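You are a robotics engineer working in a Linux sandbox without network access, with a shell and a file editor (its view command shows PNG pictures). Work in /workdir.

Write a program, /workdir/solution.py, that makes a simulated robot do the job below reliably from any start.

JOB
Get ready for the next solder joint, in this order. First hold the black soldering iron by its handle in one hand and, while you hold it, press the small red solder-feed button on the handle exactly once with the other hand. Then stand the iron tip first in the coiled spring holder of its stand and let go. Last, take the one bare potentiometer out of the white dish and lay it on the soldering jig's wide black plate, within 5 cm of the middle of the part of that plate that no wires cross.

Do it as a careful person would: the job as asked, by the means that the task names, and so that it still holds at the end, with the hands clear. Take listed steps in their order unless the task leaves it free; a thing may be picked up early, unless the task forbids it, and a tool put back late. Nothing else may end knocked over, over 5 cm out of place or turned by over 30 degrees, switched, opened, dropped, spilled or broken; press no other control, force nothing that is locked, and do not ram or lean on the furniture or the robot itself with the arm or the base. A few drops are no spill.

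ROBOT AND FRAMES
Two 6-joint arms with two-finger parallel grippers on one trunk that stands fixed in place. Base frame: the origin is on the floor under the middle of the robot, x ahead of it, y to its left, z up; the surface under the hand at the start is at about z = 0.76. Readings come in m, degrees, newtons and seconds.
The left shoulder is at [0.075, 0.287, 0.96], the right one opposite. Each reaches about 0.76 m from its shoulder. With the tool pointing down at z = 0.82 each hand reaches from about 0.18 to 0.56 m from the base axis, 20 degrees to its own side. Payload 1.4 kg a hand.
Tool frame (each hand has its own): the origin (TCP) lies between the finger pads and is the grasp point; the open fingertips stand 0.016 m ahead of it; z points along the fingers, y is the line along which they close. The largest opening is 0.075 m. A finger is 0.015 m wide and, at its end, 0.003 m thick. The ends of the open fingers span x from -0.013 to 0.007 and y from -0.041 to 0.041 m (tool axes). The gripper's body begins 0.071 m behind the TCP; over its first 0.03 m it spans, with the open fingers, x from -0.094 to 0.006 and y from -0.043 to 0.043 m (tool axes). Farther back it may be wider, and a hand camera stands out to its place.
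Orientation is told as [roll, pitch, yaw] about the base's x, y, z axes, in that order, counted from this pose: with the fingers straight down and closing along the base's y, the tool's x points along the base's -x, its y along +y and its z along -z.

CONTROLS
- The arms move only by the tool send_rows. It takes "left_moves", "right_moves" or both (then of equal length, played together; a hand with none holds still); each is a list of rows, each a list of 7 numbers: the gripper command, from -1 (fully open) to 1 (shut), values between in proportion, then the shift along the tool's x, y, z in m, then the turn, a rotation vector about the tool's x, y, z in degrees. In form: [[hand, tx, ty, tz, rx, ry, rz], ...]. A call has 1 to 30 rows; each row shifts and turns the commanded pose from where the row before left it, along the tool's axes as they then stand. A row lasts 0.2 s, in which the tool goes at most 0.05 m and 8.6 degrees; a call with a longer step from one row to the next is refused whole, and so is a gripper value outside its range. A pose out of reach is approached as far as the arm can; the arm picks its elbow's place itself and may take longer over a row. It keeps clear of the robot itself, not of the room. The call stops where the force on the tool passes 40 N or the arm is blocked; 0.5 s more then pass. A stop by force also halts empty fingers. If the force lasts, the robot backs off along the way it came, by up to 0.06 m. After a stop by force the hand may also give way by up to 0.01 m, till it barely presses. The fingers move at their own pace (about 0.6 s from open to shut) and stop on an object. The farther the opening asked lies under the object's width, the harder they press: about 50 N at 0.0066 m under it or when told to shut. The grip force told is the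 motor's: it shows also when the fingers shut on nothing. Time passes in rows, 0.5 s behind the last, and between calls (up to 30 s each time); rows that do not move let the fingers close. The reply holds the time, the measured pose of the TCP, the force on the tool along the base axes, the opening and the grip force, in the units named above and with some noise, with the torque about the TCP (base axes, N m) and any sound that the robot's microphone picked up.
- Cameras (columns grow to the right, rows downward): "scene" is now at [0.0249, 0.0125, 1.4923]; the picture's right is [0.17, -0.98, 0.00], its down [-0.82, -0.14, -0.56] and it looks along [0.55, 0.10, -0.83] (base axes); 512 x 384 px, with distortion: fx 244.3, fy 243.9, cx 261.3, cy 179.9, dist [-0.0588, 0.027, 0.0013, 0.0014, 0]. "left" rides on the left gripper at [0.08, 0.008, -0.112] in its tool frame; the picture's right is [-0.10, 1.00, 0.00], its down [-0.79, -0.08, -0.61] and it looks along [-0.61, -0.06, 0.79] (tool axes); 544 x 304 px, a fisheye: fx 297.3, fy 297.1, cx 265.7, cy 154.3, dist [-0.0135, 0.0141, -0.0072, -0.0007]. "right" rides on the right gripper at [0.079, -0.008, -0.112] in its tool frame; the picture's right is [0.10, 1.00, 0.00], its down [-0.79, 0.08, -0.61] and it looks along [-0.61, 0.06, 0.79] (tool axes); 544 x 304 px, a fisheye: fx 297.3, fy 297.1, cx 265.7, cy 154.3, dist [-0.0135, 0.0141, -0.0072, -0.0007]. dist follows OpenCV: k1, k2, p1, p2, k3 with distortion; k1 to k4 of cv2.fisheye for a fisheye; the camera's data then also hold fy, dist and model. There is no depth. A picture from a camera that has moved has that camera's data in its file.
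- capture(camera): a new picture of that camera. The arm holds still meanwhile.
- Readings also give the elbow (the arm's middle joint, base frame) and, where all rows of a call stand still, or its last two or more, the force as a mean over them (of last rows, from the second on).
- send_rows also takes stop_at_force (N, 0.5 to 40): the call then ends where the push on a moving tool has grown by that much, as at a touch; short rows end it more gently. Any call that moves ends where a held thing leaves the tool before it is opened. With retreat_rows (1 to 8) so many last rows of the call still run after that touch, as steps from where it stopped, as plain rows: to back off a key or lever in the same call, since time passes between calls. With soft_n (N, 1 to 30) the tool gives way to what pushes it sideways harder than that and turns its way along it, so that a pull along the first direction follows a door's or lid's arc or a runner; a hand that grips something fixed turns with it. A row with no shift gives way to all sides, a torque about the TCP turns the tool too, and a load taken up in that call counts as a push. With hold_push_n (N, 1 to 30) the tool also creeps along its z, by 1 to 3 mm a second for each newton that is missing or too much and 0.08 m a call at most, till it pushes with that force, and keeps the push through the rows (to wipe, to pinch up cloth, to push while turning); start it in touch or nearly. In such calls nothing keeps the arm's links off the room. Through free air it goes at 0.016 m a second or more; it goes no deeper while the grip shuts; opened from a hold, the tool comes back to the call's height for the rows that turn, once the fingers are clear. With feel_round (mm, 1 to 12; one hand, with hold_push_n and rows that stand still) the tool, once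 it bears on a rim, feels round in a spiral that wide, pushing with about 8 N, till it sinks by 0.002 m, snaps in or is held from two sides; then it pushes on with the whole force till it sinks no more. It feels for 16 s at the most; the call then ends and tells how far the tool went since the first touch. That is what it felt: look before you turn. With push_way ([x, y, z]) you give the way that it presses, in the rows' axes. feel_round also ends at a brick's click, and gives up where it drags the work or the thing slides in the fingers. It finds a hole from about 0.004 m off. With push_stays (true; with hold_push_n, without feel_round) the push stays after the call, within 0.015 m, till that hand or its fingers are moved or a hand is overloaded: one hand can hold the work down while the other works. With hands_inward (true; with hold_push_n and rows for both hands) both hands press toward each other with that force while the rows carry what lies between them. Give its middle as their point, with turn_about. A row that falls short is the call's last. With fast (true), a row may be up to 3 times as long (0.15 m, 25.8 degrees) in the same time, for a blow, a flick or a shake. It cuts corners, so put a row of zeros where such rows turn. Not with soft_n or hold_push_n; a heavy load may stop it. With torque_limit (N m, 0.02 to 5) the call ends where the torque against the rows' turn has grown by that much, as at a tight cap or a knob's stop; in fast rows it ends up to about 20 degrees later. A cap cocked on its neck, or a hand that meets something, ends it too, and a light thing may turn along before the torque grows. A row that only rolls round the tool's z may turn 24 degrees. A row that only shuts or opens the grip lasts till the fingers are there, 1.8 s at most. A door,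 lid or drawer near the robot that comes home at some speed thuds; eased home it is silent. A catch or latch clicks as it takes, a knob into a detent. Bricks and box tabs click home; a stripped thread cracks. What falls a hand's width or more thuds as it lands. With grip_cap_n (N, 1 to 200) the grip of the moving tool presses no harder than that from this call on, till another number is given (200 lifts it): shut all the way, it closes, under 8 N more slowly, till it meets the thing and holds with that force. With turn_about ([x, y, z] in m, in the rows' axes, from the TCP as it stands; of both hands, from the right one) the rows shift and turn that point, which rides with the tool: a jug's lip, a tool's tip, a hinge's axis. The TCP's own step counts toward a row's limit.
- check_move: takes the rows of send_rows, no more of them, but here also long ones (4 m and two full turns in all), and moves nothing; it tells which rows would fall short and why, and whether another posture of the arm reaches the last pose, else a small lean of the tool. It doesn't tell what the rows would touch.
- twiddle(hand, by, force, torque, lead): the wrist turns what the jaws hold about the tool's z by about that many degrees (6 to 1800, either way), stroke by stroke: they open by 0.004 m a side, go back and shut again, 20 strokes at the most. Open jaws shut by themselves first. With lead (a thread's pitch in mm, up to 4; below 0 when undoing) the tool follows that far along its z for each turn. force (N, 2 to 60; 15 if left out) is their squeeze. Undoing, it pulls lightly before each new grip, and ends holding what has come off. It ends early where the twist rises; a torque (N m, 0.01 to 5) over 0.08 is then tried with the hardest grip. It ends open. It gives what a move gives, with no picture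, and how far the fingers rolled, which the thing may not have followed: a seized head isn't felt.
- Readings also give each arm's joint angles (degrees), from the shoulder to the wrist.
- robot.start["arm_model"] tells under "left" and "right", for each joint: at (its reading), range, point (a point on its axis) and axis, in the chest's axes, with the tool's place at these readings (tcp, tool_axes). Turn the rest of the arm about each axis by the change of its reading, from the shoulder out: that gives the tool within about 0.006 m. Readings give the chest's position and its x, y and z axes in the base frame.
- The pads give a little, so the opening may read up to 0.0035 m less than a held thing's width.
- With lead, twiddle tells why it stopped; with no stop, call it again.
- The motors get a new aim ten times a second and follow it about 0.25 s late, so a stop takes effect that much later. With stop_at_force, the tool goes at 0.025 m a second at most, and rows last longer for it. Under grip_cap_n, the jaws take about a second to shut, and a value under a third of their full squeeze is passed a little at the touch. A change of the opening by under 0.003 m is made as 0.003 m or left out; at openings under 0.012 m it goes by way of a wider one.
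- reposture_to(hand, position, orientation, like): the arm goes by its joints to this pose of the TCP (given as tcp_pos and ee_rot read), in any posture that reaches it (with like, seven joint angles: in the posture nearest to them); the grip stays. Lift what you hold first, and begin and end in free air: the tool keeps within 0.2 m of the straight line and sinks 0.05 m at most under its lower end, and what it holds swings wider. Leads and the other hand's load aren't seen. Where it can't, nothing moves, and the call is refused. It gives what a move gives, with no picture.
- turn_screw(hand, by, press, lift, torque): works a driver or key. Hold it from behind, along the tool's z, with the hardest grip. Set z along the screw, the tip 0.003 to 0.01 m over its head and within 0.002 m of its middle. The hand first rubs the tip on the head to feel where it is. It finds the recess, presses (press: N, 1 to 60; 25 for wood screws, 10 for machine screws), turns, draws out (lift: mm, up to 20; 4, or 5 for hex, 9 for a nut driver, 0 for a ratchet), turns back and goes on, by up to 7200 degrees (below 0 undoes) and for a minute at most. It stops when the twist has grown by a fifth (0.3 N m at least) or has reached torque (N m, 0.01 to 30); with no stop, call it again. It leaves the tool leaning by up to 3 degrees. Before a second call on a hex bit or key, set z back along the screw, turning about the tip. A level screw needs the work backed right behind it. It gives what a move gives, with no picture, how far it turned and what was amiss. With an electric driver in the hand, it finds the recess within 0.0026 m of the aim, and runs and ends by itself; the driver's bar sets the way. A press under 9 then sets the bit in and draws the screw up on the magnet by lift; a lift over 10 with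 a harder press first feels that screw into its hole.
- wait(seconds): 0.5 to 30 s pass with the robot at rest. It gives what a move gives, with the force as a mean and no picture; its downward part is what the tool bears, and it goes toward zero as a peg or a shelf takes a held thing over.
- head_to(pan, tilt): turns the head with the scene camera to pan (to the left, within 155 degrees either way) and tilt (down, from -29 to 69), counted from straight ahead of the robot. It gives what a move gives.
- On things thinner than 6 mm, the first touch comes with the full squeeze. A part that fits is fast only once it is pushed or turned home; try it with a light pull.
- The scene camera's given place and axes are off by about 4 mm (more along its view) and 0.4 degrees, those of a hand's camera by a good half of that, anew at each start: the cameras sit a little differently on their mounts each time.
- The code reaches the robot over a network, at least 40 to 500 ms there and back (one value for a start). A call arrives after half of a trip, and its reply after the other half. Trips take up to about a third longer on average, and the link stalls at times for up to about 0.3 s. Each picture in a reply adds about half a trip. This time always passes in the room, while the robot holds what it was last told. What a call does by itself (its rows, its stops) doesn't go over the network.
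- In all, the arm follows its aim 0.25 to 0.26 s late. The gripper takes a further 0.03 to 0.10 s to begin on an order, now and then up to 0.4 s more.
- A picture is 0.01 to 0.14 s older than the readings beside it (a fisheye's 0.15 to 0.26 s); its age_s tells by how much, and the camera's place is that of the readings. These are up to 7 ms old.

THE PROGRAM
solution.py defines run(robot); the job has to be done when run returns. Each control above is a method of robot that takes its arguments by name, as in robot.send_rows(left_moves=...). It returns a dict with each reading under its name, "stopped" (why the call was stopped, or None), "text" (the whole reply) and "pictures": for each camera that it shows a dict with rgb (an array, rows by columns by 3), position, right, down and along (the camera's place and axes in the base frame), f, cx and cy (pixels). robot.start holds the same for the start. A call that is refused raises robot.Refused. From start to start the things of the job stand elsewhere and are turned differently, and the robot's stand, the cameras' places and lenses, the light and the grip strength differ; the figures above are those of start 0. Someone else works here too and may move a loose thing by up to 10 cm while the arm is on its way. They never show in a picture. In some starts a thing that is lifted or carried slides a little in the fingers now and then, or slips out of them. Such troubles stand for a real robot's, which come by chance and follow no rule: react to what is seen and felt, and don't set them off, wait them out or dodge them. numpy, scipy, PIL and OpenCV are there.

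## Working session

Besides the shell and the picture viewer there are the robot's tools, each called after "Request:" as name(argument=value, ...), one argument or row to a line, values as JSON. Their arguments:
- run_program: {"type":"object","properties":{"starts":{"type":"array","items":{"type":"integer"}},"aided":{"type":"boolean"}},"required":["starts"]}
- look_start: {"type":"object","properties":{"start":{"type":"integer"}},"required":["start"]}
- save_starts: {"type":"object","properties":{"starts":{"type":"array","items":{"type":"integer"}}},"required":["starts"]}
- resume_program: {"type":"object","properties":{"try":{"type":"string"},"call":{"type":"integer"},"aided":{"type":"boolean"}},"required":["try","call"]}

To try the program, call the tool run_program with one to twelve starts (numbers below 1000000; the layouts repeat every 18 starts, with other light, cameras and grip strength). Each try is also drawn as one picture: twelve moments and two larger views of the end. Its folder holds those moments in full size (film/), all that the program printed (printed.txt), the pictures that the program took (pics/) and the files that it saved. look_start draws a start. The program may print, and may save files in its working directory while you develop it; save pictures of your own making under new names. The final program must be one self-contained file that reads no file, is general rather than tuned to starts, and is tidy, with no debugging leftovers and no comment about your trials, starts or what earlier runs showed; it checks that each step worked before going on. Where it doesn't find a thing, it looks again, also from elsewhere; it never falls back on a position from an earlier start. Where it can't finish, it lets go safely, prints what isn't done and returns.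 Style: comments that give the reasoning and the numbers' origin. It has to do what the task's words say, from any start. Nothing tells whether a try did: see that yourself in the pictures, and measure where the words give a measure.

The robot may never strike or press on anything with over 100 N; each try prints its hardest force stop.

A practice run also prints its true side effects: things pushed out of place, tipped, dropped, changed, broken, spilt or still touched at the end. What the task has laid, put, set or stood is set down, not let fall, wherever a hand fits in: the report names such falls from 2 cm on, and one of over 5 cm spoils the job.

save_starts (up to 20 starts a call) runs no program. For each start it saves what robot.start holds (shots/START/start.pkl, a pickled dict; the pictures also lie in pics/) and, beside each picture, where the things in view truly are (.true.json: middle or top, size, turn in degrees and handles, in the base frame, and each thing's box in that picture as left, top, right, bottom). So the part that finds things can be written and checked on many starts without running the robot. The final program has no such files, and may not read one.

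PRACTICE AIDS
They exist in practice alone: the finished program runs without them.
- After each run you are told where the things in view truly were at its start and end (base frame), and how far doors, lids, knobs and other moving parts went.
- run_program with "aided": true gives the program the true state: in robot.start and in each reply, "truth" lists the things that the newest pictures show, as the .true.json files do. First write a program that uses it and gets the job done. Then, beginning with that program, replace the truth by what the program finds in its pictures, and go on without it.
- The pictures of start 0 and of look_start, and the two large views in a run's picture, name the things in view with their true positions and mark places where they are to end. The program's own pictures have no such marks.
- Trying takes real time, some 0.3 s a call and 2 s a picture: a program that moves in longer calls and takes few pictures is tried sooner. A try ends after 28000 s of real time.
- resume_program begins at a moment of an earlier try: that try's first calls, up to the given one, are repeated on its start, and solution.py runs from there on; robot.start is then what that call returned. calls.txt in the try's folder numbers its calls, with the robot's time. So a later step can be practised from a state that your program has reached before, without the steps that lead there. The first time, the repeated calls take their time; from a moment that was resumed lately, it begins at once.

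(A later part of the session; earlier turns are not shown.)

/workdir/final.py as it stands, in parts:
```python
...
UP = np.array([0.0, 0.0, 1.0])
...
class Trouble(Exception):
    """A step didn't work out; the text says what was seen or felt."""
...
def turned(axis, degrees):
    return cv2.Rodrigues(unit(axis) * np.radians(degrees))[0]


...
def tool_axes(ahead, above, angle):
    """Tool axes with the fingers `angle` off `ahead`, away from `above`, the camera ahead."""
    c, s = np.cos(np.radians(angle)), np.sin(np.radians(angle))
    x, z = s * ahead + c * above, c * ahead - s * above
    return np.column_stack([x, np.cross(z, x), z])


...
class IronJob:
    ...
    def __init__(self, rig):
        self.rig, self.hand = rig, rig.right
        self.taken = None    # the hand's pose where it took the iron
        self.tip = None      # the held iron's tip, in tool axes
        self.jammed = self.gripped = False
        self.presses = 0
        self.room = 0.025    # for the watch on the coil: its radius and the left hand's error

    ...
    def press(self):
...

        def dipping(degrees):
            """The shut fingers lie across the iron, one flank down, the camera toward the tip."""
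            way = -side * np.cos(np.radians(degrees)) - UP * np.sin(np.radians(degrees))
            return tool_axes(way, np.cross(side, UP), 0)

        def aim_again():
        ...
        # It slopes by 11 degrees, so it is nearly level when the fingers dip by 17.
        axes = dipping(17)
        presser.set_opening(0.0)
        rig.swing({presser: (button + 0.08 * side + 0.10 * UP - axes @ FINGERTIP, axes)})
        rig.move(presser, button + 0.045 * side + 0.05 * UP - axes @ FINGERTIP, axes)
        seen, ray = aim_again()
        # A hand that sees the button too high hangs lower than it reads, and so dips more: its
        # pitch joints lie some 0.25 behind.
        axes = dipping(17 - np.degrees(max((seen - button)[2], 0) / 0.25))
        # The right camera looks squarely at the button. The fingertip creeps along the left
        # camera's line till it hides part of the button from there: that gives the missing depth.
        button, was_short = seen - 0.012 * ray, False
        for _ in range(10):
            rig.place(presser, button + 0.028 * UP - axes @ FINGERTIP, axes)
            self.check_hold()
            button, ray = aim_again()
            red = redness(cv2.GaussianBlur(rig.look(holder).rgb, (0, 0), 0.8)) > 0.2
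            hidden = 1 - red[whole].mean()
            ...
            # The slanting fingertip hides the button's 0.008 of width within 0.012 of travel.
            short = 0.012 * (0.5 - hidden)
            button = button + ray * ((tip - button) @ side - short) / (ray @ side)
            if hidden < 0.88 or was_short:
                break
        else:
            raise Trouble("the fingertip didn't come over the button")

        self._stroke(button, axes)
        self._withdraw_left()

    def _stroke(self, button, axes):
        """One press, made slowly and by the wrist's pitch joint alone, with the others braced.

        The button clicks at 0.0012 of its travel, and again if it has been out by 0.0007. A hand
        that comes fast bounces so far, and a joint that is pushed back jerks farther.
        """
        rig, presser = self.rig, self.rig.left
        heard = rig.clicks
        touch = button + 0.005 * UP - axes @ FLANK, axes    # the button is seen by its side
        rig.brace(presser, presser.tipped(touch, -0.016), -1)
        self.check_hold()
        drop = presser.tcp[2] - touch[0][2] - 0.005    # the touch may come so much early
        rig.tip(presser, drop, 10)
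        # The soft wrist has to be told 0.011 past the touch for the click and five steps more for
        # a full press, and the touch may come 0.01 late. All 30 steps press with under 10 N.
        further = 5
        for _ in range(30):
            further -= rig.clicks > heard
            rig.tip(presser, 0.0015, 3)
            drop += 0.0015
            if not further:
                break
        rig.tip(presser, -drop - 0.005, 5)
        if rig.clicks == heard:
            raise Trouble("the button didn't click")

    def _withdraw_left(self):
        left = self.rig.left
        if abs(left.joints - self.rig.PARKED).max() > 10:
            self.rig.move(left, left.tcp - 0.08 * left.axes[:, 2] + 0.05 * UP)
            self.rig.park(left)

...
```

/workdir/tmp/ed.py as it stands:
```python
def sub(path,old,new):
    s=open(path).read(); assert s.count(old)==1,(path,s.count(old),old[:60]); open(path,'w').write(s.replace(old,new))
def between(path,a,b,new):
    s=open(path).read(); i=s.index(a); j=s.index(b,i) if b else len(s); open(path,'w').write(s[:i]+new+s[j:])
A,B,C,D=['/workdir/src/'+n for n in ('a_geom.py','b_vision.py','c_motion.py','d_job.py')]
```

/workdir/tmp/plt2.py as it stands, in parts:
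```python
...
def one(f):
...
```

```bash
cd /workdir; grep -h "braced" runs/042_*/dev.txt runs/040_*/dev.txt | cut -c1-220; sed -n 1,140p src/a_geom.py
```

```text
[c79 p23 t91.4] braced [-0.1671 -0.3958 -1.2112] [ 72.8  41.   99.6 -40.5 129.6 -79.7] [ -2.9   3.6 118.5  55.9  79.9  97.3]
[c73 p22 t99.8] braced [ 0.0298 -1.7239  1.1194] [ 72.9  40.9  99.6 -40.8 129.7 -79.6] [ -2.5   3.6 119.   55.6  79.7  97.7]
[c76 p22 t100.2] braced [-0.0815 -0.096  -2.9521] [ 72.9  41.4  99.5 -40.4 129.6 -79.6] [ -2.4   3.7 118.9  55.7  79.6  97.7]
[c64 p19 t85.1] braced [ 0.0639 -1.297   0.0031] [ 73.9  42.9  95.8 -37.7 130.6 -78.8] [ -4.3   3.8 119.   55.5  79.6  95.6]
[c79 p22 t96.5] braced [ 0.3958 -1.0505  1.5849] [ 72.8  41.9  97.9 -38.7 129.5 -78.9] [ -2.8   3.7 118.7  55.8  80.   97.1]
[c78 p22 t112.5] braced [ 0.6816 -1.0375  1.012 ] [ 72.8  41.7  98.3 -39.5 129.6 -79.2] [ -2.5   3.6 118.8  55.7  79.7  97.9]
[c108 p33 t98.1] braced [-0.1093 -0.788   0.6552] [ 70.1  45.7  92.8 -33.9 126.2 -77.3] [ -3.6   7.7 114.5  56.3  79.6  96.7]
[c56 p16 t57.6] braced [ 0.64   -1.2959  1.0256] [ 71.3  42.6  96.6 -33.8 127.1 -76.6] [ -4.2   4.1 118.5  56.2  79.5  95.9]
[c65 p19 t65.3] braced [-0.6599 -0.1926 -2.5716] [ 71.7  42.8  97.9 -34.3 127.6 -76.1] [ -4.4   4.1 118.6  56.1  79.5  95.7]
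[c57 p15 t62.1] braced [ 0.6373 -0.2745 -0.7136] [ 70.7  44.4  94.5 -33.  126.5 -76.5] [ -4.    7.9 114.3  56.5  79.1  95.9]
[c79 p27 t98.6] braced [ 0.8588 -0.4811  2.0166] [ 59.9  55.1  79.6 -30.9 116.4 -81.2] [-3.2 22.8 95.3 60.3 79.7 96.7]
[c89 p22 t93.0] braced [ 1.1594 -0.7728 -0.7198] [ 60.6  51.1  80.9 -31.  117.8 -82.2] [-3.  26.7 88.9 62.5 79.6 97.3]
[c55 p15 t71.2] braced [-0.0284  0.331  -0.9944] [ 73.4  41.7  92.8 -28.1 129.1 -75.4] [ -4.5   3.9 118.5  55.9  79.2  95.9]
[c94 p26 t93.6] braced [ 0.1178 -0.4134 -0.5778] [ 62.   43.1  91.3 -30.  118.5 -80.3] [  0.6  23.2  94.5  60.3  79.8 100.9]
[c64 p19 t81.1] braced [-0.1438  0.4464 -0.5438] [ 67.7  44.8  94.6 -33.9 123.9 -78. ] [ -4.1   8.5 113.4  56.7  79.1  95.8]
[c74 p25 t79.0] braced [ 0.8109 -1.4227  1.9574] [ 68.   47.4  87.4 -29.5 124.1 -77.8] [ -3.8   9.4 112.3  56.7  79.5  96.2]
[c69 p23 t69.3] braced [ 1.5126 -1.5608  1.3427] [ 70.   44.2  94.2 -33.1 125.8 -76.9] [ -4.4   3.6 118.8  55.5  79.5  95.9]
[c66 p19 t77.8] braced [ 0.3494 -1.5559  0.7039] [ 71.   35.  105.7 -35.  126.8 -76.5] [  3.4   3.4 119.1  54.4  80.2 103.6]
[c87 p22 t106.5] braced [ 0.0836 -1.1956  0.8868] [ 72.7  40.3  95.5 -29.7 128.6 -75.6] [ -2.6   3.7 119.   55.8  80.   97.6]
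[c79 p27 t77.5] braced [ 0.8887 -1.2463  0.2514] [ 68.   46.4  95.1 -36.7 123.9 -78. ] [ -4.3   3.8 118.7  55.8  79.2  95.5]
[c65 p19 t93.7] braced [ 0.9267 -0.6305  0.5727] [ 62.2  46.5  90.  -32.4 118.7 -80.3] [ -1.7  18.7 100.4  58.9  79.9  98.5]
[c87 p31 t82.8] braced [ 0.2308 -0.9825 -0.6295] [ 65.9  49.6  89.6 -33.8 122.1 -78.8] [ -4.1   9.7 112.1  56.7  79.5  95.8]
[c63 p19 t60.5] braced [ 0.8941 -0.9692  1.8933] [ 63.6  47.6  87.3 -30.7 120.1 -79.6] [ -1.7  18.5 100.7  59.2  79.3  98.3]
[c70 p23 t77.2] braced [-0.2921  0.1315 -2.5857] [ 71.1  43.6  95.6 -32.7 127.1 -76.3] [ -4.3   3.6 119.5  55.8  79.3  96.1]
"""Get ready for the next solder joint.

The right hand picks the iron up, the left presses its feed button once, the right stands the
iron in its coil, and the left moves the potentiometer from the dish to the jig's plate.

The head camera is coarse but true, so it says roughly where things are. The hands truly lie
millimetres and degrees from their readings, so each fine step is measured with a hand camera,
between the very two things that have to meet.
"""
import contextlib
import copy

import cv2
import numpy as np
from scipy.spatial.transform import Rotation

UP = np.array([0.0, 0.0, 1.0])

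# Sizes and heights of the things (m), measured on the bench, whose top is at 0.76.
BENCH_Z = 0.76
IRON_Z = 0.771           # the lying iron's axis
BUTTON_OVER_AXIS = 0.013
TIP_AHEAD = 0.114        # from the button's middle to the tip
MOUTH_Z = 0.842          # the coil's top turn
MOUTH_RADIUS = 0.013
COIL_DEPTH = 0.067       # from the mouth down to where the tip rests
POT_Z = 0.773            # the middle of the potentiometer's can, which is 0.014 wide
DISH_Z = 0.763           # the dish's floor
PLATE_Z = 0.779

# The robot's hands, in tool axes.
FULL_OPENING = 0.075
FINGERTIP = np.array([-0.003, 0.0, 0.016])    # the middle of the shut fingers' end
FLANK = np.array([-0.006, -0.005, -0.005])    # the outside of one shut finger
HAND_CAMERA = np.array([0.08, 0.008, -0.112])


class Trouble(Exception):
    """A step didn't work out; the text says what was seen or felt."""


# ---------------------------------------------------------------------------- geometry

def unit(v):
    v = np.asarray(v, float)
    return v / np.linalg.norm(v, axis=-1, keepdims=True)


def flat(v):
    return np.asarray(v, float) * [1, 1, 0]


def level(degrees):
    """The level unit vector with this heading."""
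    return np.array([np.cos(np.radians(degrees)), np.sin(np.radians(degrees)), 0.0])


def heading(v):
    return np.degrees(np.arctan2(v[1], v[0]))


def turned(axis, degrees):
    return cv2.Rodrigues(unit(axis) * np.radians(degrees))[0]


def turn_between(a, b):
    """The rotation vector (degrees, in a's axes) that takes orientation a to b."""
    return Rotation.from_matrix(a.T @ b).as_rotvec(degrees=True)


def tool_axes(ahead, above, angle):
    """Tool axes with the fingers `angle` off `ahead`, away from `above`, the camera ahead."""
    c, s = np.cos(np.radians(angle)), np.sin(np.radians(angle))
    x, z = s * ahead + c * above, c * ahead - s * above
    return np.column_stack([x, np.cross(z, x), z])


class Picture:
    """A picture with its camera's lens and place."""

    def __init__(self, data):
        self.rgb = np.asarray(data["rgb"], np.float32)
        self.place = np.array(data["position"], float)
        self.axes = np.array([data["right"], data["down"], data["along"]], float).T
        self.focal = np.array([data["f"], data["fy"]])
        self.centre = np.array([data["cx"], data["cy"]])
        self.dist = np.array(data["dist"], float)
        self.fisheye = data["model"] == "fisheye"
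        self.free = np.ones(self.rgb.shape[:2], np.float32)

    def hide_hand(self, tcp, axes, gap):
        """Mark the pixels that the camera's own fingers and gripper body fill."""
        for side in (-1, 1):
            # A finger is a wedge, from its end to the gripper's body; 2 mm are added all round.
            corners = [(x, side * (gap / 2 + y), z) for z, xs, ys in (
                (0.019, (-0.012, 0.007), (-0.002, 0.006)),
                (-0.055, (-0.05, 0.007), (-0.002, 0.034))) for x in xs for y in ys]
            outline = self.pixel(tcp + np.array(corners) @ axes.T)
            cv2.fillConvexPoly(self.free, cv2.convexHull(np.int32(outline)), 0)
        self.free[int(self.pixel(tcp + axes @ [0, 0, -0.055])[1]):, 80:-80] = 0

    def _bend(self, ideal):
        """The lens: ideal image coordinates (angles, for a fisheye) to distorted ones."""
        a, b = ideal[..., 0], ideal[..., 1]
        r2 = a * a + b * b
        if self.fisheye:
            return ideal * np.polyval([*self.dist[::-1], 1], r2)[..., None]
        k1, k2, p1, p2, k3 = self.dist
        gain = np.polyval([k3, k2, k1, 1], r2)
        return np.stack([a * gain + 2 * p1 * a * b + p2 * (r2 + 2 * a * a),
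                         b * gain + 2 * p2 * a * b + p1 * (r2 + 2 * b * b)], -1)

    def pixel(self, points):
        seen = (np.asarray(points, float) - self.place) @ self.axes
        across, depth = seen[..., :2], seen[..., 2:]
        if self.fisheye:
            radius = np.linalg.norm(across, axis=-1, keepdims=True) + 1e-12
            ideal = across * np.arctan2(radius, depth) / radius
        else:
            ideal = across / np.maximum(depth, 1e-3)
        return self._bend(ideal) * self.focal + self.centre

    def ray(self, pixels):
        bent = (np.asarray(pixels, float) - self.centre) / self.focal
        ideal = bent.copy()
        for _ in range(8):
            ideal += bent - self._bend(ideal)
        radius = np.linalg.norm(ideal, axis=-1, keepdims=True) + 1e-12
        depth = radius / np.tan(radius) if self.fisheye else np.ones_like(radius)
        return unit(np.concatenate([ideal, depth], -1)) @ self.axes.T

    def anchor(self, seen_at, true_place):
        """Turn the camera's axes so that what it sees at one place comes to lie at the other."""
        seen, true = unit(seen_at - self.place), unit(true_place - self.place)
        self.axes = cv2.Rodrigues(np.cross(seen, true))[0] @ self.axes

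    def sample(self, points):
        """The colours at a grid of points, and how freely each is seen (0 to 1)."""
        at = np.clip(self.pixel(points), -9, 9999).astype(np.float32)
        return [cv2.remap(image, at[..., 0], at[..., 1], cv2.INTER_LINEAR)
```

```bash
cd /workdir; cat > tmp/e45.py <<'E'
import sys; sys.path.insert(0,'tmp')
from ed import *
sub(D,'''        self.presses = 0
''','''        self.presses = self.silent_strokes = 0
''')
sub(D,'''        def dipping(degrees):
''','''        def dipping(degrees, roll=0.0):
''')
sub(D,'''            return tool_axes(way, np.cross(side, UP), 0)
''','''            return turned(way, -roll) @ tool_axes(way, np.cross(side, UP), 0)
''')
sub(D,'''        axes = dipping(17 - np.degrees(max((seen - button)[2], 0) / 0.25))
''','''        dip = 17 - np.degrees(max((seen - button)[2], 0) / 0.25)
        axes = dipping(dip)
''')
sub(D,'''        self._stroke(button, axes)
        self._withdraw_left()
''','''        # A flank that is 5 degrees too steep tends to click twice, which can't be undone. One that
        # is too flat only comes to rest on the handle. So the stroke errs on the flat side, with
        # the finger's wide rear edge rolled up, and gets steeper only after a silent one.
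        more = 3 * min(self.silent_strokes, 2)
        self._stroke(button, dipping(dip - 3 + more, 3 + more))
        self._withdraw_left()
''')
sub(D,'''        if rig.clicks == heard:
            raise Trouble("the button didn't click")
''','''        if rig.clicks == heard:
            self.silent_strokes += 1
            raise Trouble("the button didn't click")
''')
E
python3 tmp/e45.py && python3 tmp/strip.py && cp final.py solution.py && cp final.py tmp/old/final_045.py && diff tmp/old/final_043.py final.py; python3 -c "import solution"
```

```text
undefined set() 1434 lines
890c890
<         self.presses = 0
---
>         self.presses = self.silent_strokes = 0
1001c1001
<         def dipping(degrees):
---
>         def dipping(degrees, roll=0.0):
1004c1004
<             return tool_axes(way, np.cross(side, UP), 0)
---
>             return turned(way, -roll) @ tool_axes(way, np.cross(side, UP), 0)
1024c1024,1025
<         axes = dipping(17 - np.degrees(max((seen - button)[2], 0) / 0.25))
---
>         dip = 17 - np.degrees(max((seen - button)[2], 0) / 0.25)
>         axes = dipping(dip)
1046c1047,1051
<         self._stroke(button, axes)
---
>         # A flank that is 5 degrees too steep tends to click twice, which can't be undone. One that
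>         # is too flat only comes to rest on the handle. So the stroke errs on the flat side, with
>         # the finger's wide rear edge rolled up, and gets steeper only after a silent one.
>         more = 3 * min(self.silent_strokes, 2)
>         self._stroke(button, dipping(dip - 3 + more, 3 + more))
1072a1078
>             self.silent_strokes += 1
```

Request:
run_program(
  starts=[410,411,412,413,414,415,416,417,418,419,420,421],
)

```text
start 410: the program ran to its end; ended at 193 s after 180 calls; force stops 0; side effects: none; picture: runs/045_start410/film.png
truly, at the start (base frame, m): soldering iron middle [0.4, -0.199, 0.771], turned 109.0 degrees; solder feed button middle [0.403, -0.197, 0.782], slid to -0.0 (shut 0.0, open 0.002); spring holder top [0.614, -0.116, 0.777], turned -90.0 degrees; jig-held potentiometer middle [0.57, 0.286, 0.773], turned -90.0 degrees; black jig plate top [0.43, 0.095, 0.779], turned -95.0 degrees; jig-held potentiometer middle [0.395, 0.048, 0.772], turned -95.0 degrees; lead plug middle [0.427, 0.156, 0.763], turned to -0.1 degrees (shut 0.0, open 100.0); potentiometer shaft middle [0.394, 0.036, 0.77], turned to 150.0 degrees (shut 0.0, open 300.0); jig-held potentiometer middle [0.411, 0.046, 0.772], turned -95.0 degrees; short paper sheet middle [0.437, -0.158, 0.76], its own corners [[0.361, -0.076, 0.76], [0.347, -0.216, 0.76], [0.511, -0.234, 0.76], [0.529, -0.106, 0.76]], 100% lying open; jig-held potentiometer middle [0.426, 0.045, 0.772], turned -95.0 degrees; jig-held potentiometer middle [0.442, 0.044, 0.772], turned -95.0 degrees; soldering jig middle [0.469, 0.046, 0.77], turned -95.0 degrees; jig-held potentiometer middle [0.457, 0.042, 0.772], turned -95.0 degrees; jig-held potentiometer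 middle [0.473, 0.041, 0.772], turned -95.0 degrees; lower paper sheet middle [0.478, -0.045, 0.76], its own corners [[0.376, 0.062, 0.76], [0.355, -0.128, 0.761], [0.58, -0.154, 0.76], [0.6, 0.039, 0.76]], 100% lying open
truly, at the end (base frame, m): soldering iron middle [0.628, -0.109, 0.886], turned -155.0 degrees; solder feed button middle [0.616, -0.109, 0.889], slid to -0.0 (shut 0.0, open 0.002); spring holder top [0.614, -0.116, 0.777], turned -90.0 degrees; jig-held potentiometer middle [0.446, 0.097, 0.787], turned -95.0 degrees; black jig plate top [0.43, 0.095, 0.779], turned -95.0 degrees; lead dish middle [0.455, 0.64, 0.773], turned -90.0 degrees; red wire end middle [0.414, 0.26, 0.762], turned to -0.0 degrees (shut 0.0, open 40.0); yellow wire end middle [0.417, 0.26, 0.762], turned to 0.0 degrees (shut 0.0, open 40.0); cream card sheet middle [0.504, 0.362, 0.76], its own corners [[0.364, 0.552, 0.76], [0.36, 0.182, 0.76], [0.643, 0.172, 0.761], [0.647, 0.542, 0.76]], 100% lying open; wire lead middle [0.416, 0.255, 0.762], turned 95.0 degrees; wire lead middle [0.488, 0.278, 0.765], turned -71.0 degrees; lead wire middle [0.42, 0.22, 0.762], turned to 0.0 degrees (shut 0.0, open 100.0); wire lead middle [0.49, 0.275, 0.762], turned -73.0 degrees; red wire end middle [0.491, 0.274, 0.766], turned to -0.0 degrees (shut 0.0, open 40.0); yellow wire end middle [0.49, 0.273, 0.764], turned to -0.1 degrees (shut 0.0, open 40.0); wire lead middle [0.499, 0.271, 0.762], turned -65.0 degrees
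truly, parts that move: solder feed button slides from 0 (shut) to 2 (open) mm: -0 at the start, -0 to 2 on the way, -0 at the end; lead plug turns from 0 (shut) to 100 (open) degrees: -0.1 at the start, -0.4 to -0 on the way, -0.4 at the end; potentiometer shaft turns from 0 (shut) to 300 (open) degrees: 150 at the start, 150 to 150 on the way, 150 at the end; lead plug turns from 0 (shut) to 100 (open) degrees: -0 at the start, -0 to -0 on the way, -0 at the end; lead plug turns from 0 (shut) to 100 (open) degrees: -0 at the start, -0 to -0 on the way, -0 at the end; lead wire turns from 0 (shut) to 100 (open) degrees: 0 at the start, 0 to 0 on the way, 0 at the end; lead plug turns from 0 (shut) to 100 (open) degrees: -0 at the start, -0 to -0 on the way, -0 at the end; lead wire turns from 0 (shut) to 100 (open) degrees: -0 at the start, -0 to -0 on the way, -0 at the end

start 411: the program ran to its end; ended at 222 s after 203 calls; force stops 0; side effects: none; picture: runs/045_start411/film.png
truly, at the start (base frame, m): soldering iron middle [0.369, -0.223, 0.771], turned 99.0 degrees; solder feed button middle [0.373, -0.222, 0.782], slid to -0.0 (shut 0.0, open 0.002); spring holder top [0.564, -0.116, 0.777], turned -90.0 degrees; jig-held potentiometer middle [0.52, 0.286, 0.773], turned -90.0 degrees; black jig plate top [0.38, 0.095, 0.779], turned -95.0 degrees; jig-held potentiometer middle [0.345, 0.048, 0.772], turned -95.0 degrees; jig-held potentiometer middle [0.361, 0.046, 0.772], turned -95.0 degrees; potentiometer shaft middle [0.344, 0.036, 0.77], turned to 150.0 degrees (shut 0.0, open 300.0); jig-held potentiometer middle [0.376, 0.045, 0.772], turned -95.0 degrees; potentiometer shaft middle [0.36, 0.034, 0.77], turned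 to 150.0 degrees (shut 0.0, open 300.0); lead plug middle [0.377, 0.156, 0.763], turned to -0.1 degrees (shut 0.0, open 100.0); potentiometer shaft middle [0.375, 0.033, 0.77], turned to 150.0 degrees (shut 0.0, open 300.0); jig-held potentiometer middle [0.392, 0.044, 0.772], turned -95.0 degrees; short paper sheet middle [0.387, -0.158, 0.76], its own corners [[0.311, -0.076, 0.76], [0.297, -0.216, 0.76], [0.461, -0.234, 0.76], [0.479, -0.106, 0.76]], 100% lying open; jig-held potentiometer middle [0.407, 0.042, 0.772], turned -95.0 degrees; soldering jig middle [0.419, 0.046, 0.77], turned -95.0 degrees
truly, at the end (base frame, m): soldering iron middle [0.579, -0.113, 0.887], turned -174.0 degrees; solder feed button middle [0.567, -0.111, 0.889], slid to -0.0 (shut 0.0, open 0.002); spring holder top [0.564, -0.116, 0.777], turned -90.0 degrees; jig-held potentiometer middle [0.391, 0.077, 0.787], turned -107.0 degrees; black jig plate top [0.38, 0.095, 0.779], turned -95.0 degrees; lead dish middle [0.405, 0.64, 0.773], turned -90.0 degrees; cream card sheet middle [0.454, 0.362, 0.76], its own corners [[0.314, 0.552, 0.76], [0.31, 0.182, 0.76], [0.593, 0.172, 0.761], [0.597, 0.542, 0.76]], 100% lying open; red wire end middle [0.364, 0.26, 0.762], turned to -0.0 degrees (shut 0.0, open 40.0); yellow wire end middle [0.367, 0.26, 0.762], turned to 0.0 degrees (shut 0.0, open 40.0); solder feed tube middle [0.53, -0.354, 0.808]; wire lead middle [0.366, 0.255, 0.762], turned 95.0 degrees; kitchen scale tare button middle [0.349, 0.77, 0.779], slid to -0.0 (shut 0.0, open 0.002); wire lead middle [0.44, 0.275, 0.762], turned -73.0 degrees; wire lead middle [0.449, 0.271, 0.762], turned -65.0 degrees; station power switch middle [0.577, -0.566, 0.835], turned to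 -13.0 degrees (shut -13.0, open 13.0); lead wire middle [0.37, 0.22, 0.762], turned to 0.0 degrees (shut 0.0, open 100.0)
truly, parts that move: solder feed button slides from 0 (shut) to 2 (open) mm: -0 at the start, -0 to 2 on the way, -0 at the end; potentiometer shaft turns from 0 (shut) to 300 (open) degrees: 150 at the start, 150 to 150 on the way, 150 at the end; potentiometer shaft turns from 0 (shut) to 300 (open) degrees: 150 at the start, 150 to 150 on the way, 150 at the end; lead plug turns from 0 (shut) to 100 (open) degrees: -0.1 at the start, -0.2 to -0 on the way, -0.2 at the end; potentiometer shaft turns from 0 (shut) to 300 (open) degrees: 150 at the start, 150 to 150 on the way, 150 at the end; lead plug turns from 0 (shut) to 100 (open) degrees: -0 at the start, -0 to -0 on the way, -0 at the end; lead plug turns from 0 (shut) to 100 (open) degrees: -0 at the start, -0 to -0 on the way, -0 at the end; lead wire turns from 0 (shut) to 100 (open) degrees: 0 at the start, 0 to 0 on the way, 0 at the end

start 412: the program ran to its end; ended at 243 s after 203 calls; force stops 0; side effects: none; picture: runs/045_start412/film.png
truly, at the start (base frame, m): soldering iron middle [0.398, -0.2, 0.771], turned 111.0 degrees; solder feed button middle [0.402, -0.198, 0.782], slid to -0.0 (shut 0.0, open 0.002); spring holder top [0.614, -0.116, 0.777], turned -90.0 degrees; jig-held potentiometer middle [0.57, 0.286, 0.773], turned -90.0 degrees; black jig plate top [0.43, 0.095, 0.779], turned -95.0 degrees; short paper sheet middle [0.437, -0.158, 0.76], its own corners [[0.361, -0.076, 0.76], [0.347, -0.216, 0.761], [0.511, -0.234, 0.76], [0.529, -0.106, 0.76]], 100% lying open; jig-held potentiometer middle [0.395, 0.048, 0.772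], turned -95.0 degrees; potentiometer shaft middle [0.394, 0.036, 0.77], turned to 150.0 degrees (shut 0.0, open 300.0); jig-held potentiometer middle [0.411, 0.046, 0.772], turned -95.0 degrees; potentiometer shaft middle [0.41, 0.034, 0.77], turned to 150.0 degrees (shut 0.0, open 300.0); lead plug middle [0.427, 0.156, 0.763], turned to -0.1 degrees (shut 0.0, open 100.0); jig-held potentiometer middle [0.426, 0.045, 0.772], turned -95.0 degrees; pen cap middle [0.507, -0.152, 0.763], turned 95.0 degrees; packing tape roll middle [0.563, -0.224, 0.797], turned -90.0 degrees; potentiometer shaft middle [0.425, 0.033, 0.77], turned to 150.0 degrees (shut 0.0, open 300.0); jig-held potentiometer middle [0.442, 0.044, 0.772], turned -95.0 degrees
truly, at the end (base frame, m): soldering iron middle [0.626, -0.105, 0.886], turned -131.0 degrees; solder feed button middle [0.614, -0.106, 0.888], slid to -0.0 (shut 0.0, open 0.002); spring holder top [0.614, -0.116, 0.777], turned -90.0 degrees; jig-held potentiometer middle [0.443, 0.105, 0.787], turned -87.0 degrees; black jig plate top [0.431, 0.095, 0.779], turned -95.0 degrees; lead dish middle [0.455, 0.64, 0.773], turned -90.0 degrees; red wire end middle [0.414, 0.26, 0.762], turned to -0.0 degrees (shut 0.0, open 40.0); yellow wire end middle [0.417, 0.26, 0.762], turned to 0.0 degrees (shut 0.0, open 40.0); cream card sheet middle [0.504, 0.362, 0.76], its own corners [[0.364, 0.552, 0.76], [0.36, 0.182, 0.76], [0.643, 0.172, 0.761], [0.647, 0.542, 0.76]], 100% lying open; wire lead middle [0.416, 0.255, 0.762], turned 95.0 degrees; wire lead middle [0.479, 0.271, 0.763], turned -71.0 degrees; wire lead middle [0.482, 0.272, 0.762], turned -79.0 degrees; lead wire middle [0.42, 0.22, 0.762], turned to 0.0 degrees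 (shut 0.0, open 100.0); yellow wire end middle [0.481, 0.266, 0.763], turned to -1.0 degrees (shut 0.0, open 40.0); red wire end middle [0.483, 0.267, 0.764], turned to 0.1 degrees (shut 0.0, open 40.0); yellow wire end middle [0.483, 0.265, 0.761], turned to -0.0 degrees (shut 0.0, open 40.0)
truly, parts that move: solder feed button slides from 0 (shut) to 2 (open) mm: -0 at the start, -0 to 2 on the way, -0 at the end; potentiometer shaft turns from 0 (shut) to 300 (open) degrees: 150 at the start, 150 to 150 on the way, 150 at the end; potentiometer shaft turns from 0 (shut) to 300 (open) degrees: 150 at the start, 150 to 150 on the way, 150 at the end; lead plug turns from 0 (shut) to 100 (open) degrees: -0.1 at the start, -0.4 to -0 on the way, -0.4 at the end; potentiometer shaft turns from 0 (shut) to 300 (open) degrees: 150 at the start, 150 to 150 on the way, 150 at the end; lead plug turns from 0 (shut) to 100 (open) degrees: -0 at the start, -0 to -0 on the way, -0 at the end; lead plug turns from 0 (shut) to 100 (open) degrees: -0 at the start, -0 to -0 on the way, -0 at the end; lead wire turns from 0 (shut) to 100 (open) degrees: 0 at the start, 0 to 0 on the way, 0 at the end

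start 413: the program ran to its end; ended at 214 s after 184 calls; force stops 0; side effects: none; picture: runs/045_start413/film.png
truly, at the start (base frame, m): soldering iron middle [0.306, -0.283, 0.771], turned 62.0 degrees; solder feed button middle [0.31, -0.284, 0.782], slid to -0.0 (shut 0.0, open 0.002); spring holder top [0.514, -0.216, 0.777], turned -90.0 degrees; jig-held potentiometer middle [0.47, 0.186, 0.773], turned -90.0 degrees; black jig plate top [0.33, -0.005, 0.779], turned -95.0 degrees; jig-held potentiometer middle [0.295, -0.052, 0.772], turned -95.0 degrees; jig-held potentiometer middle [0.311, -0.054, 0.772], turned -95.0 degrees; potentiometer shaft middle [0.294, -0.064, 0.77], turned to 150.0 degrees (shut 0.0, open 300.0); jig-held potentiometer middle [0.326, -0.055, 0.772], turned -95.0 degrees; potentiometer shaft middle [0.31, -0.066, 0.77], turned to 150.0 degrees (shut 0.0, open 300.0); potentiometer shaft middle [0.325, -0.067, 0.77], turned to 150.0 degrees (shut 0.0, open 300.0); jig-held potentiometer middle [0.342, -0.056, 0.772], turned -95.0 degrees; lead plug middle [0.327, 0.056, 0.763], turned to -0.1 degrees (shut 0.0, open 100.0); potentiometer shaft middle [0.341, -0.069, 0.77], turned to 150.0 degrees (shut 0.0, open 300.0); jig-held potentiometer middle [0.357, -0.058, 0.772], turned -95.0 degrees; soldering jig middle [0.369, -0.054, 0.77], turned -95.0 degrees
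truly, at the end (base frame, m): soldering iron middle [0.53, -0.216, 0.886], turned 178.0 degrees; solder feed button middle [0.519, -0.211, 0.889], slid to -0.0 (shut 0.0, open 0.002); spring holder top [0.514, -0.216, 0.777], turned -90.0 degrees; jig-held potentiometer middle [0.338, -0.011, 0.787], turned -88.0 degrees; black jig plate top [0.33, -0.005, 0.779], turned -95.0 degrees; lead dish middle [0.355, 0.54, 0.773], turned -90.0 degrees; iron cable middle [0.477, -0.404, 0.851]; kitchen scale tare button middle [0.299, 0.67, 0.779], slid to -0.0 (shut 0.0, open 0.002); solder feed tube middle [0.479, -0.442, 0.809]; short paper sheet middle [0.337, -0.258, 0.76], its own corners [[0.26, -0.176, 0.76], [0.247, -0.317, 0.76], [0.411, -0.334, 0.76], [0.429, -0.206, 0.76]], 100% lying open; packing tape roll middle [0.463, -0.324, 0.797], turned -90.0 degrees; heat dial middle [0.52, -0.566, 0.795], turned to 162.0 degrees (shut 0.0, open 270.0); spare solder spool middle [0.52, -0.495, 0.775], turned -90.0 degrees; pen cap middle [0.407, -0.252, 0.763], turned 94.0 degrees; circuit board middle [0.467, -0.314, 0.761], turned -97.0 degrees; cream card sheet middle [0.404, 0.262, 0.76], its own corners [[0.264, 0.452, 0.76], [0.26, 0.082, 0.76], [0.543, 0.072, 0.761], [0.547, 0.442, 0.76]], 100% lying open
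truly, parts that move: solder feed button slides from 0 (shut) to 2 (open) mm: -0 at the start, -0 to 2 on the way, -0 at the end; potentiometer shaft turns from 0 (shut) to 300 (open) degrees: 150 at the start, 150 to 150 on the way, 150 at the end; potentiometer shaft turns from 0 (shut) to 300 (open) degrees: 150 at the start, 150 to 150 on the way, 150 at the end; potentiometer shaft turns from 0 (shut) to 300 (open) degrees: 150 at the start, 150 to 150 on the way, 150 at the end; lead plug turns from 0 (shut) to 100 (open) degrees: -0.1 at the start, -0.2 to -0.1 on the way, -0.2 at the end; potentiometer shaft turns from 0 (shut) to 300 (open) degrees: 150 at the start, 150 to 150 on the way, 150 at the end; lead plug turns from 0 (shut) to 100 (open) degrees: -0 at the start, -0 to -0 on the way, -0 at the end; lead plug turns from 0 (shut) to 100 (open) degrees: -0 at the start, -0 to -0 on the way, -0 at the end

start 414: the program ran to its end; ended at 219 s after 183 calls; force stops 0; side effects: none; picture: runs/045_start414/film.png
truly, at the start (base frame, m): soldering iron middle [0.353, -0.209, 0.771], turned 106.0 degrees; solder feed button middle [0.356, -0.208, 0.782], slid to -0.0 (shut 0.0, open 0.002); spring holder top [0.564, -0.116, 0.777], turned -90.0 degrees; jig-held potentiometer middle [0.52, 0.286, 0.773], turned -90.0 degrees; black jig plate top [0.38, 0.095, 0.779], turned -95.0 degrees; jig-held potentiometer middle [0.345, 0.048, 0.772], turned -95.0 degrees; lead plug middle [0.377, 0.156, 0.763], turned to -0.1 degrees (shut 0.0, open 100.0); jig-held potentiometer middle [0.361, 0.046, 0.772], turned -95.0 degrees; jig-held potentiometer middle [0.376, 0.045, 0.772], turned -95.0 degrees; lead wire middle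 [0.372, 0.199, 0.762], turned to -0.2 degrees (shut 0.0, open 100.0); jig-held potentiometer middle [0.392, 0.044, 0.772], turned -95.0 degrees; soldering jig middle [0.419, 0.046, 0.77], turned -95.0 degrees; jig-held potentiometer middle [0.407, 0.042, 0.772], turned -95.0 degrees; lead wire middle [0.452, 0.129, 0.78], turned to -0.0 degrees (shut 0.0, open 100.0); jig-held potentiometer middle [0.423, 0.041, 0.772], turned -95.0 degrees; lead plug middle [0.457, 0.164, 0.778], turned to 0.0 degrees (shut 0.0, open 100.0)
truly, at the end (base frame, m): soldering iron middle [0.578, -0.111, 0.887], turned -167.0 degrees; solder feed button middle [0.566, -0.111, 0.889], slid to -0.0 (shut 0.0, open 0.002); spring holder top [0.564, -0.116, 0.777], turned -90.0 degrees; jig-held potentiometer middle [0.397, 0.1, 0.787], turned -94.0 degrees; black jig plate top [0.38, 0.095, 0.779], turned -95.0 degrees; lead dish middle [0.405, 0.64, 0.773], turned -90.0 degrees; cream card sheet middle [0.454, 0.362, 0.76], its own corners [[0.314, 0.552, 0.76], [0.31, 0.182, 0.76], [0.593, 0.172, 0.761], [0.597, 0.542, 0.76]], 100% lying open; red wire end middle [0.364, 0.26, 0.762], turned to -0.0 degrees (shut 0.0, open 40.0); yellow wire end middle [0.367, 0.26, 0.762], turned to 0.0 degrees (shut 0.0, open 40.0); wire lead middle [0.366, 0.255, 0.762], turned 95.0 degrees; wire lead middle [0.438, 0.278, 0.765], turned -71.0 degrees; wire lead middle [0.44, 0.275, 0.762], turned -73.0 degrees; red wire end middle [0.441, 0.274, 0.766], turned to -0.0 degrees (shut 0.0, open 40.0); solder feed tube middle [0.536, -0.352, 0.811]; yellow wire end middle [0.44, 0.273, 0.764], turned to -0.0 degrees (shut 0.0, open 40.0); lead wire middle [0.37, 0.22, 0.762], turned to 0.0 degrees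 (shut 0.0, open 100.0)
truly, parts that move: solder feed button slides from 0 (shut) to 2 (open) mm: -0 at the start, -0 to 2 on the way, -0 at the end; lead plug turns from 0 (shut) to 100 (open) degrees: -0.1 at the start, -0.1 to -0.1 on the way, -0.1 at the end; lead wire turns from 0 (shut) to 100 (open) degrees: -0.2 at the start, -0.2 to -0.2 on the way, -0.2 at the end; lead wire turns from 0 (shut) to 100 (open) degrees: -0 at the start, -0 to -0 on the way, -0 at the end; lead plug turns from 0 (shut) to 100 (open) degrees: 0 at the start, 0 to 0 on the way, 0 at the end; lead plug turns from 0 (shut) to 100 (open) degrees: -0 at the start, -0 to -0 on the way, -0 at the end; lead plug turns from 0 (shut) to 100 (open) degrees: 0 at the start, 0 to 0 on the way, 0 at the end; lead plug turns from 0 (shut) to 100 (open) degrees: -0 at the start, -0 to -0 on the way, -0 at the end

start 415: the program ran to its end; ended at 261 s after 178 calls; force stops 0; side effects: none; picture: runs/045_start415/film.png
truly, at the start (base frame, m): soldering iron middle [0.269, -0.314, 0.771], turned 102.0 degrees; solder feed button middle [0.273, -0.312, 0.782], slid to -0.0 (shut 0.0, open 0.002); spring holder top [0.464, -0.216, 0.777], turned -90.0 degrees; jig-held potentiometer middle [0.42, 0.186, 0.773], turned -90.0 degrees; black jig plate top [0.28, -0.005, 0.779], turned -95.0 degrees; packing tape roll middle [0.413, -0.324, 0.797], turned -90.0 degrees; lead wire middle [0.352, 0.029, 0.78], turned to -0.0 degrees (shut 0.0, open 100.0); jig-held potentiometer middle [0.261, -0.054, 0.772], turned -95.0 degrees; jig-held potentiometer middle [0.276, -0.055, 0.772], turned -95.0 degrees; jig-held potentiometer middle [0.245, -0.052, 0.772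], turned -95.0 degrees; soldering jig middle [0.319, -0.054, 0.77], turned -95.0 degrees; lead plug middle [0.277, 0.056, 0.763], turned to -0.1 degrees (shut 0.0, open 100.0); lead wire middle [0.355, -0.028, 0.78], turned to -0.7 degrees (shut 0.0, open 100.0); jig-held potentiometer middle [0.292, -0.056, 0.772], turned -95.0 degrees; jig-held potentiometer middle [0.307, -0.058, 0.772], turned -95.0 degrees; potentiometer shaft middle [0.26, -0.066, 0.77], turned to 150.0 degrees (shut 0.0, open 300.0)
truly, at the end (base frame, m): soldering iron middle [0.478, -0.207, 0.886], turned -141.0 degrees; solder feed button middle [0.466, -0.205, 0.888], slid to -0.0 (shut 0.0, open 0.002); spring holder top [0.464, -0.216, 0.777], turned -90.0 degrees; jig-held potentiometer middle [0.291, -0.017, 0.787], turned -81.0 degrees; black jig plate top [0.28, -0.005, 0.779], turned -95.0 degrees; lead plug middle [0.241, 0.522, 0.766], turned to -0.0 degrees (shut 0.0, open 100.0); lead plug middle [0.241, 0.572, 0.766], turned to -0.0 degrees (shut 0.0, open 100.0); lead dish middle [0.305, 0.54, 0.773], turned -90.0 degrees; solder feed tube middle [0.425, -0.443, 0.811]; iron cable middle [0.433, -0.373, 0.836]; kitchen scale tare button middle [0.249, 0.67, 0.779], slid to -0.0 (shut 0.0, open 0.002); packing tape roll middle [0.413, -0.324, 0.797], turned -90.0 degrees; heat dial middle [0.47, -0.566, 0.795], turned to 162.0 degrees (shut 0.0, open 270.0); spare solder spool middle [0.47, -0.495, 0.775], turned -90.0 degrees; feed dial middle [0.47, -0.615, 0.795], turned to 90.0 degrees (shut 0.0, open 270.0); short paper sheet middle [0.287, -0.258, 0.76], its own corners [[0.211, -0.176, 0.76], [0.197, -0.316, 0.76], [0.361, -0.334, 0.76], [0.379, -0.206, 0.76]],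 100% lying open
truly, parts that move: solder feed button slides from 0 (shut) to 2 (open) mm: -0 at the start, -0 to 2 on the way, -0 at the end; lead wire turns from 0 (shut) to 100 (open) degrees: -0 at the start, -0 to -0 on the way, -0 at the end; lead plug turns from 0 (shut) to 100 (open) degrees: -0.1 at the start, -0.4 to -0 on the way, -0 at the end; lead wire turns from 0 (shut) to 100 (open) degrees: -0.7 at the start, -0.7 to -0.7 on the way, -0.7 at the end; potentiometer shaft turns from 0 (shut) to 300 (open) degrees: 150 at the start, 150 to 150 on the way, 150 at the end; lead wire turns from 0 (shut) to 100 (open) degrees: 0 at the start, 0 to 0 on the way, 0 at the end; lead wire turns from 0 (shut) to 100 (open) degrees: -0 at the start, -0 to -0 on the way, -0 at the end; lead wire turns from 0 (shut) to 100 (open) degrees: -0 at the start, -0 to -0 on the way, -0 at the end

start 416: the program ran to its end; ended at 344 s after 245 calls; force stops 0; side effects: none; picture: runs/045_start416/film.png
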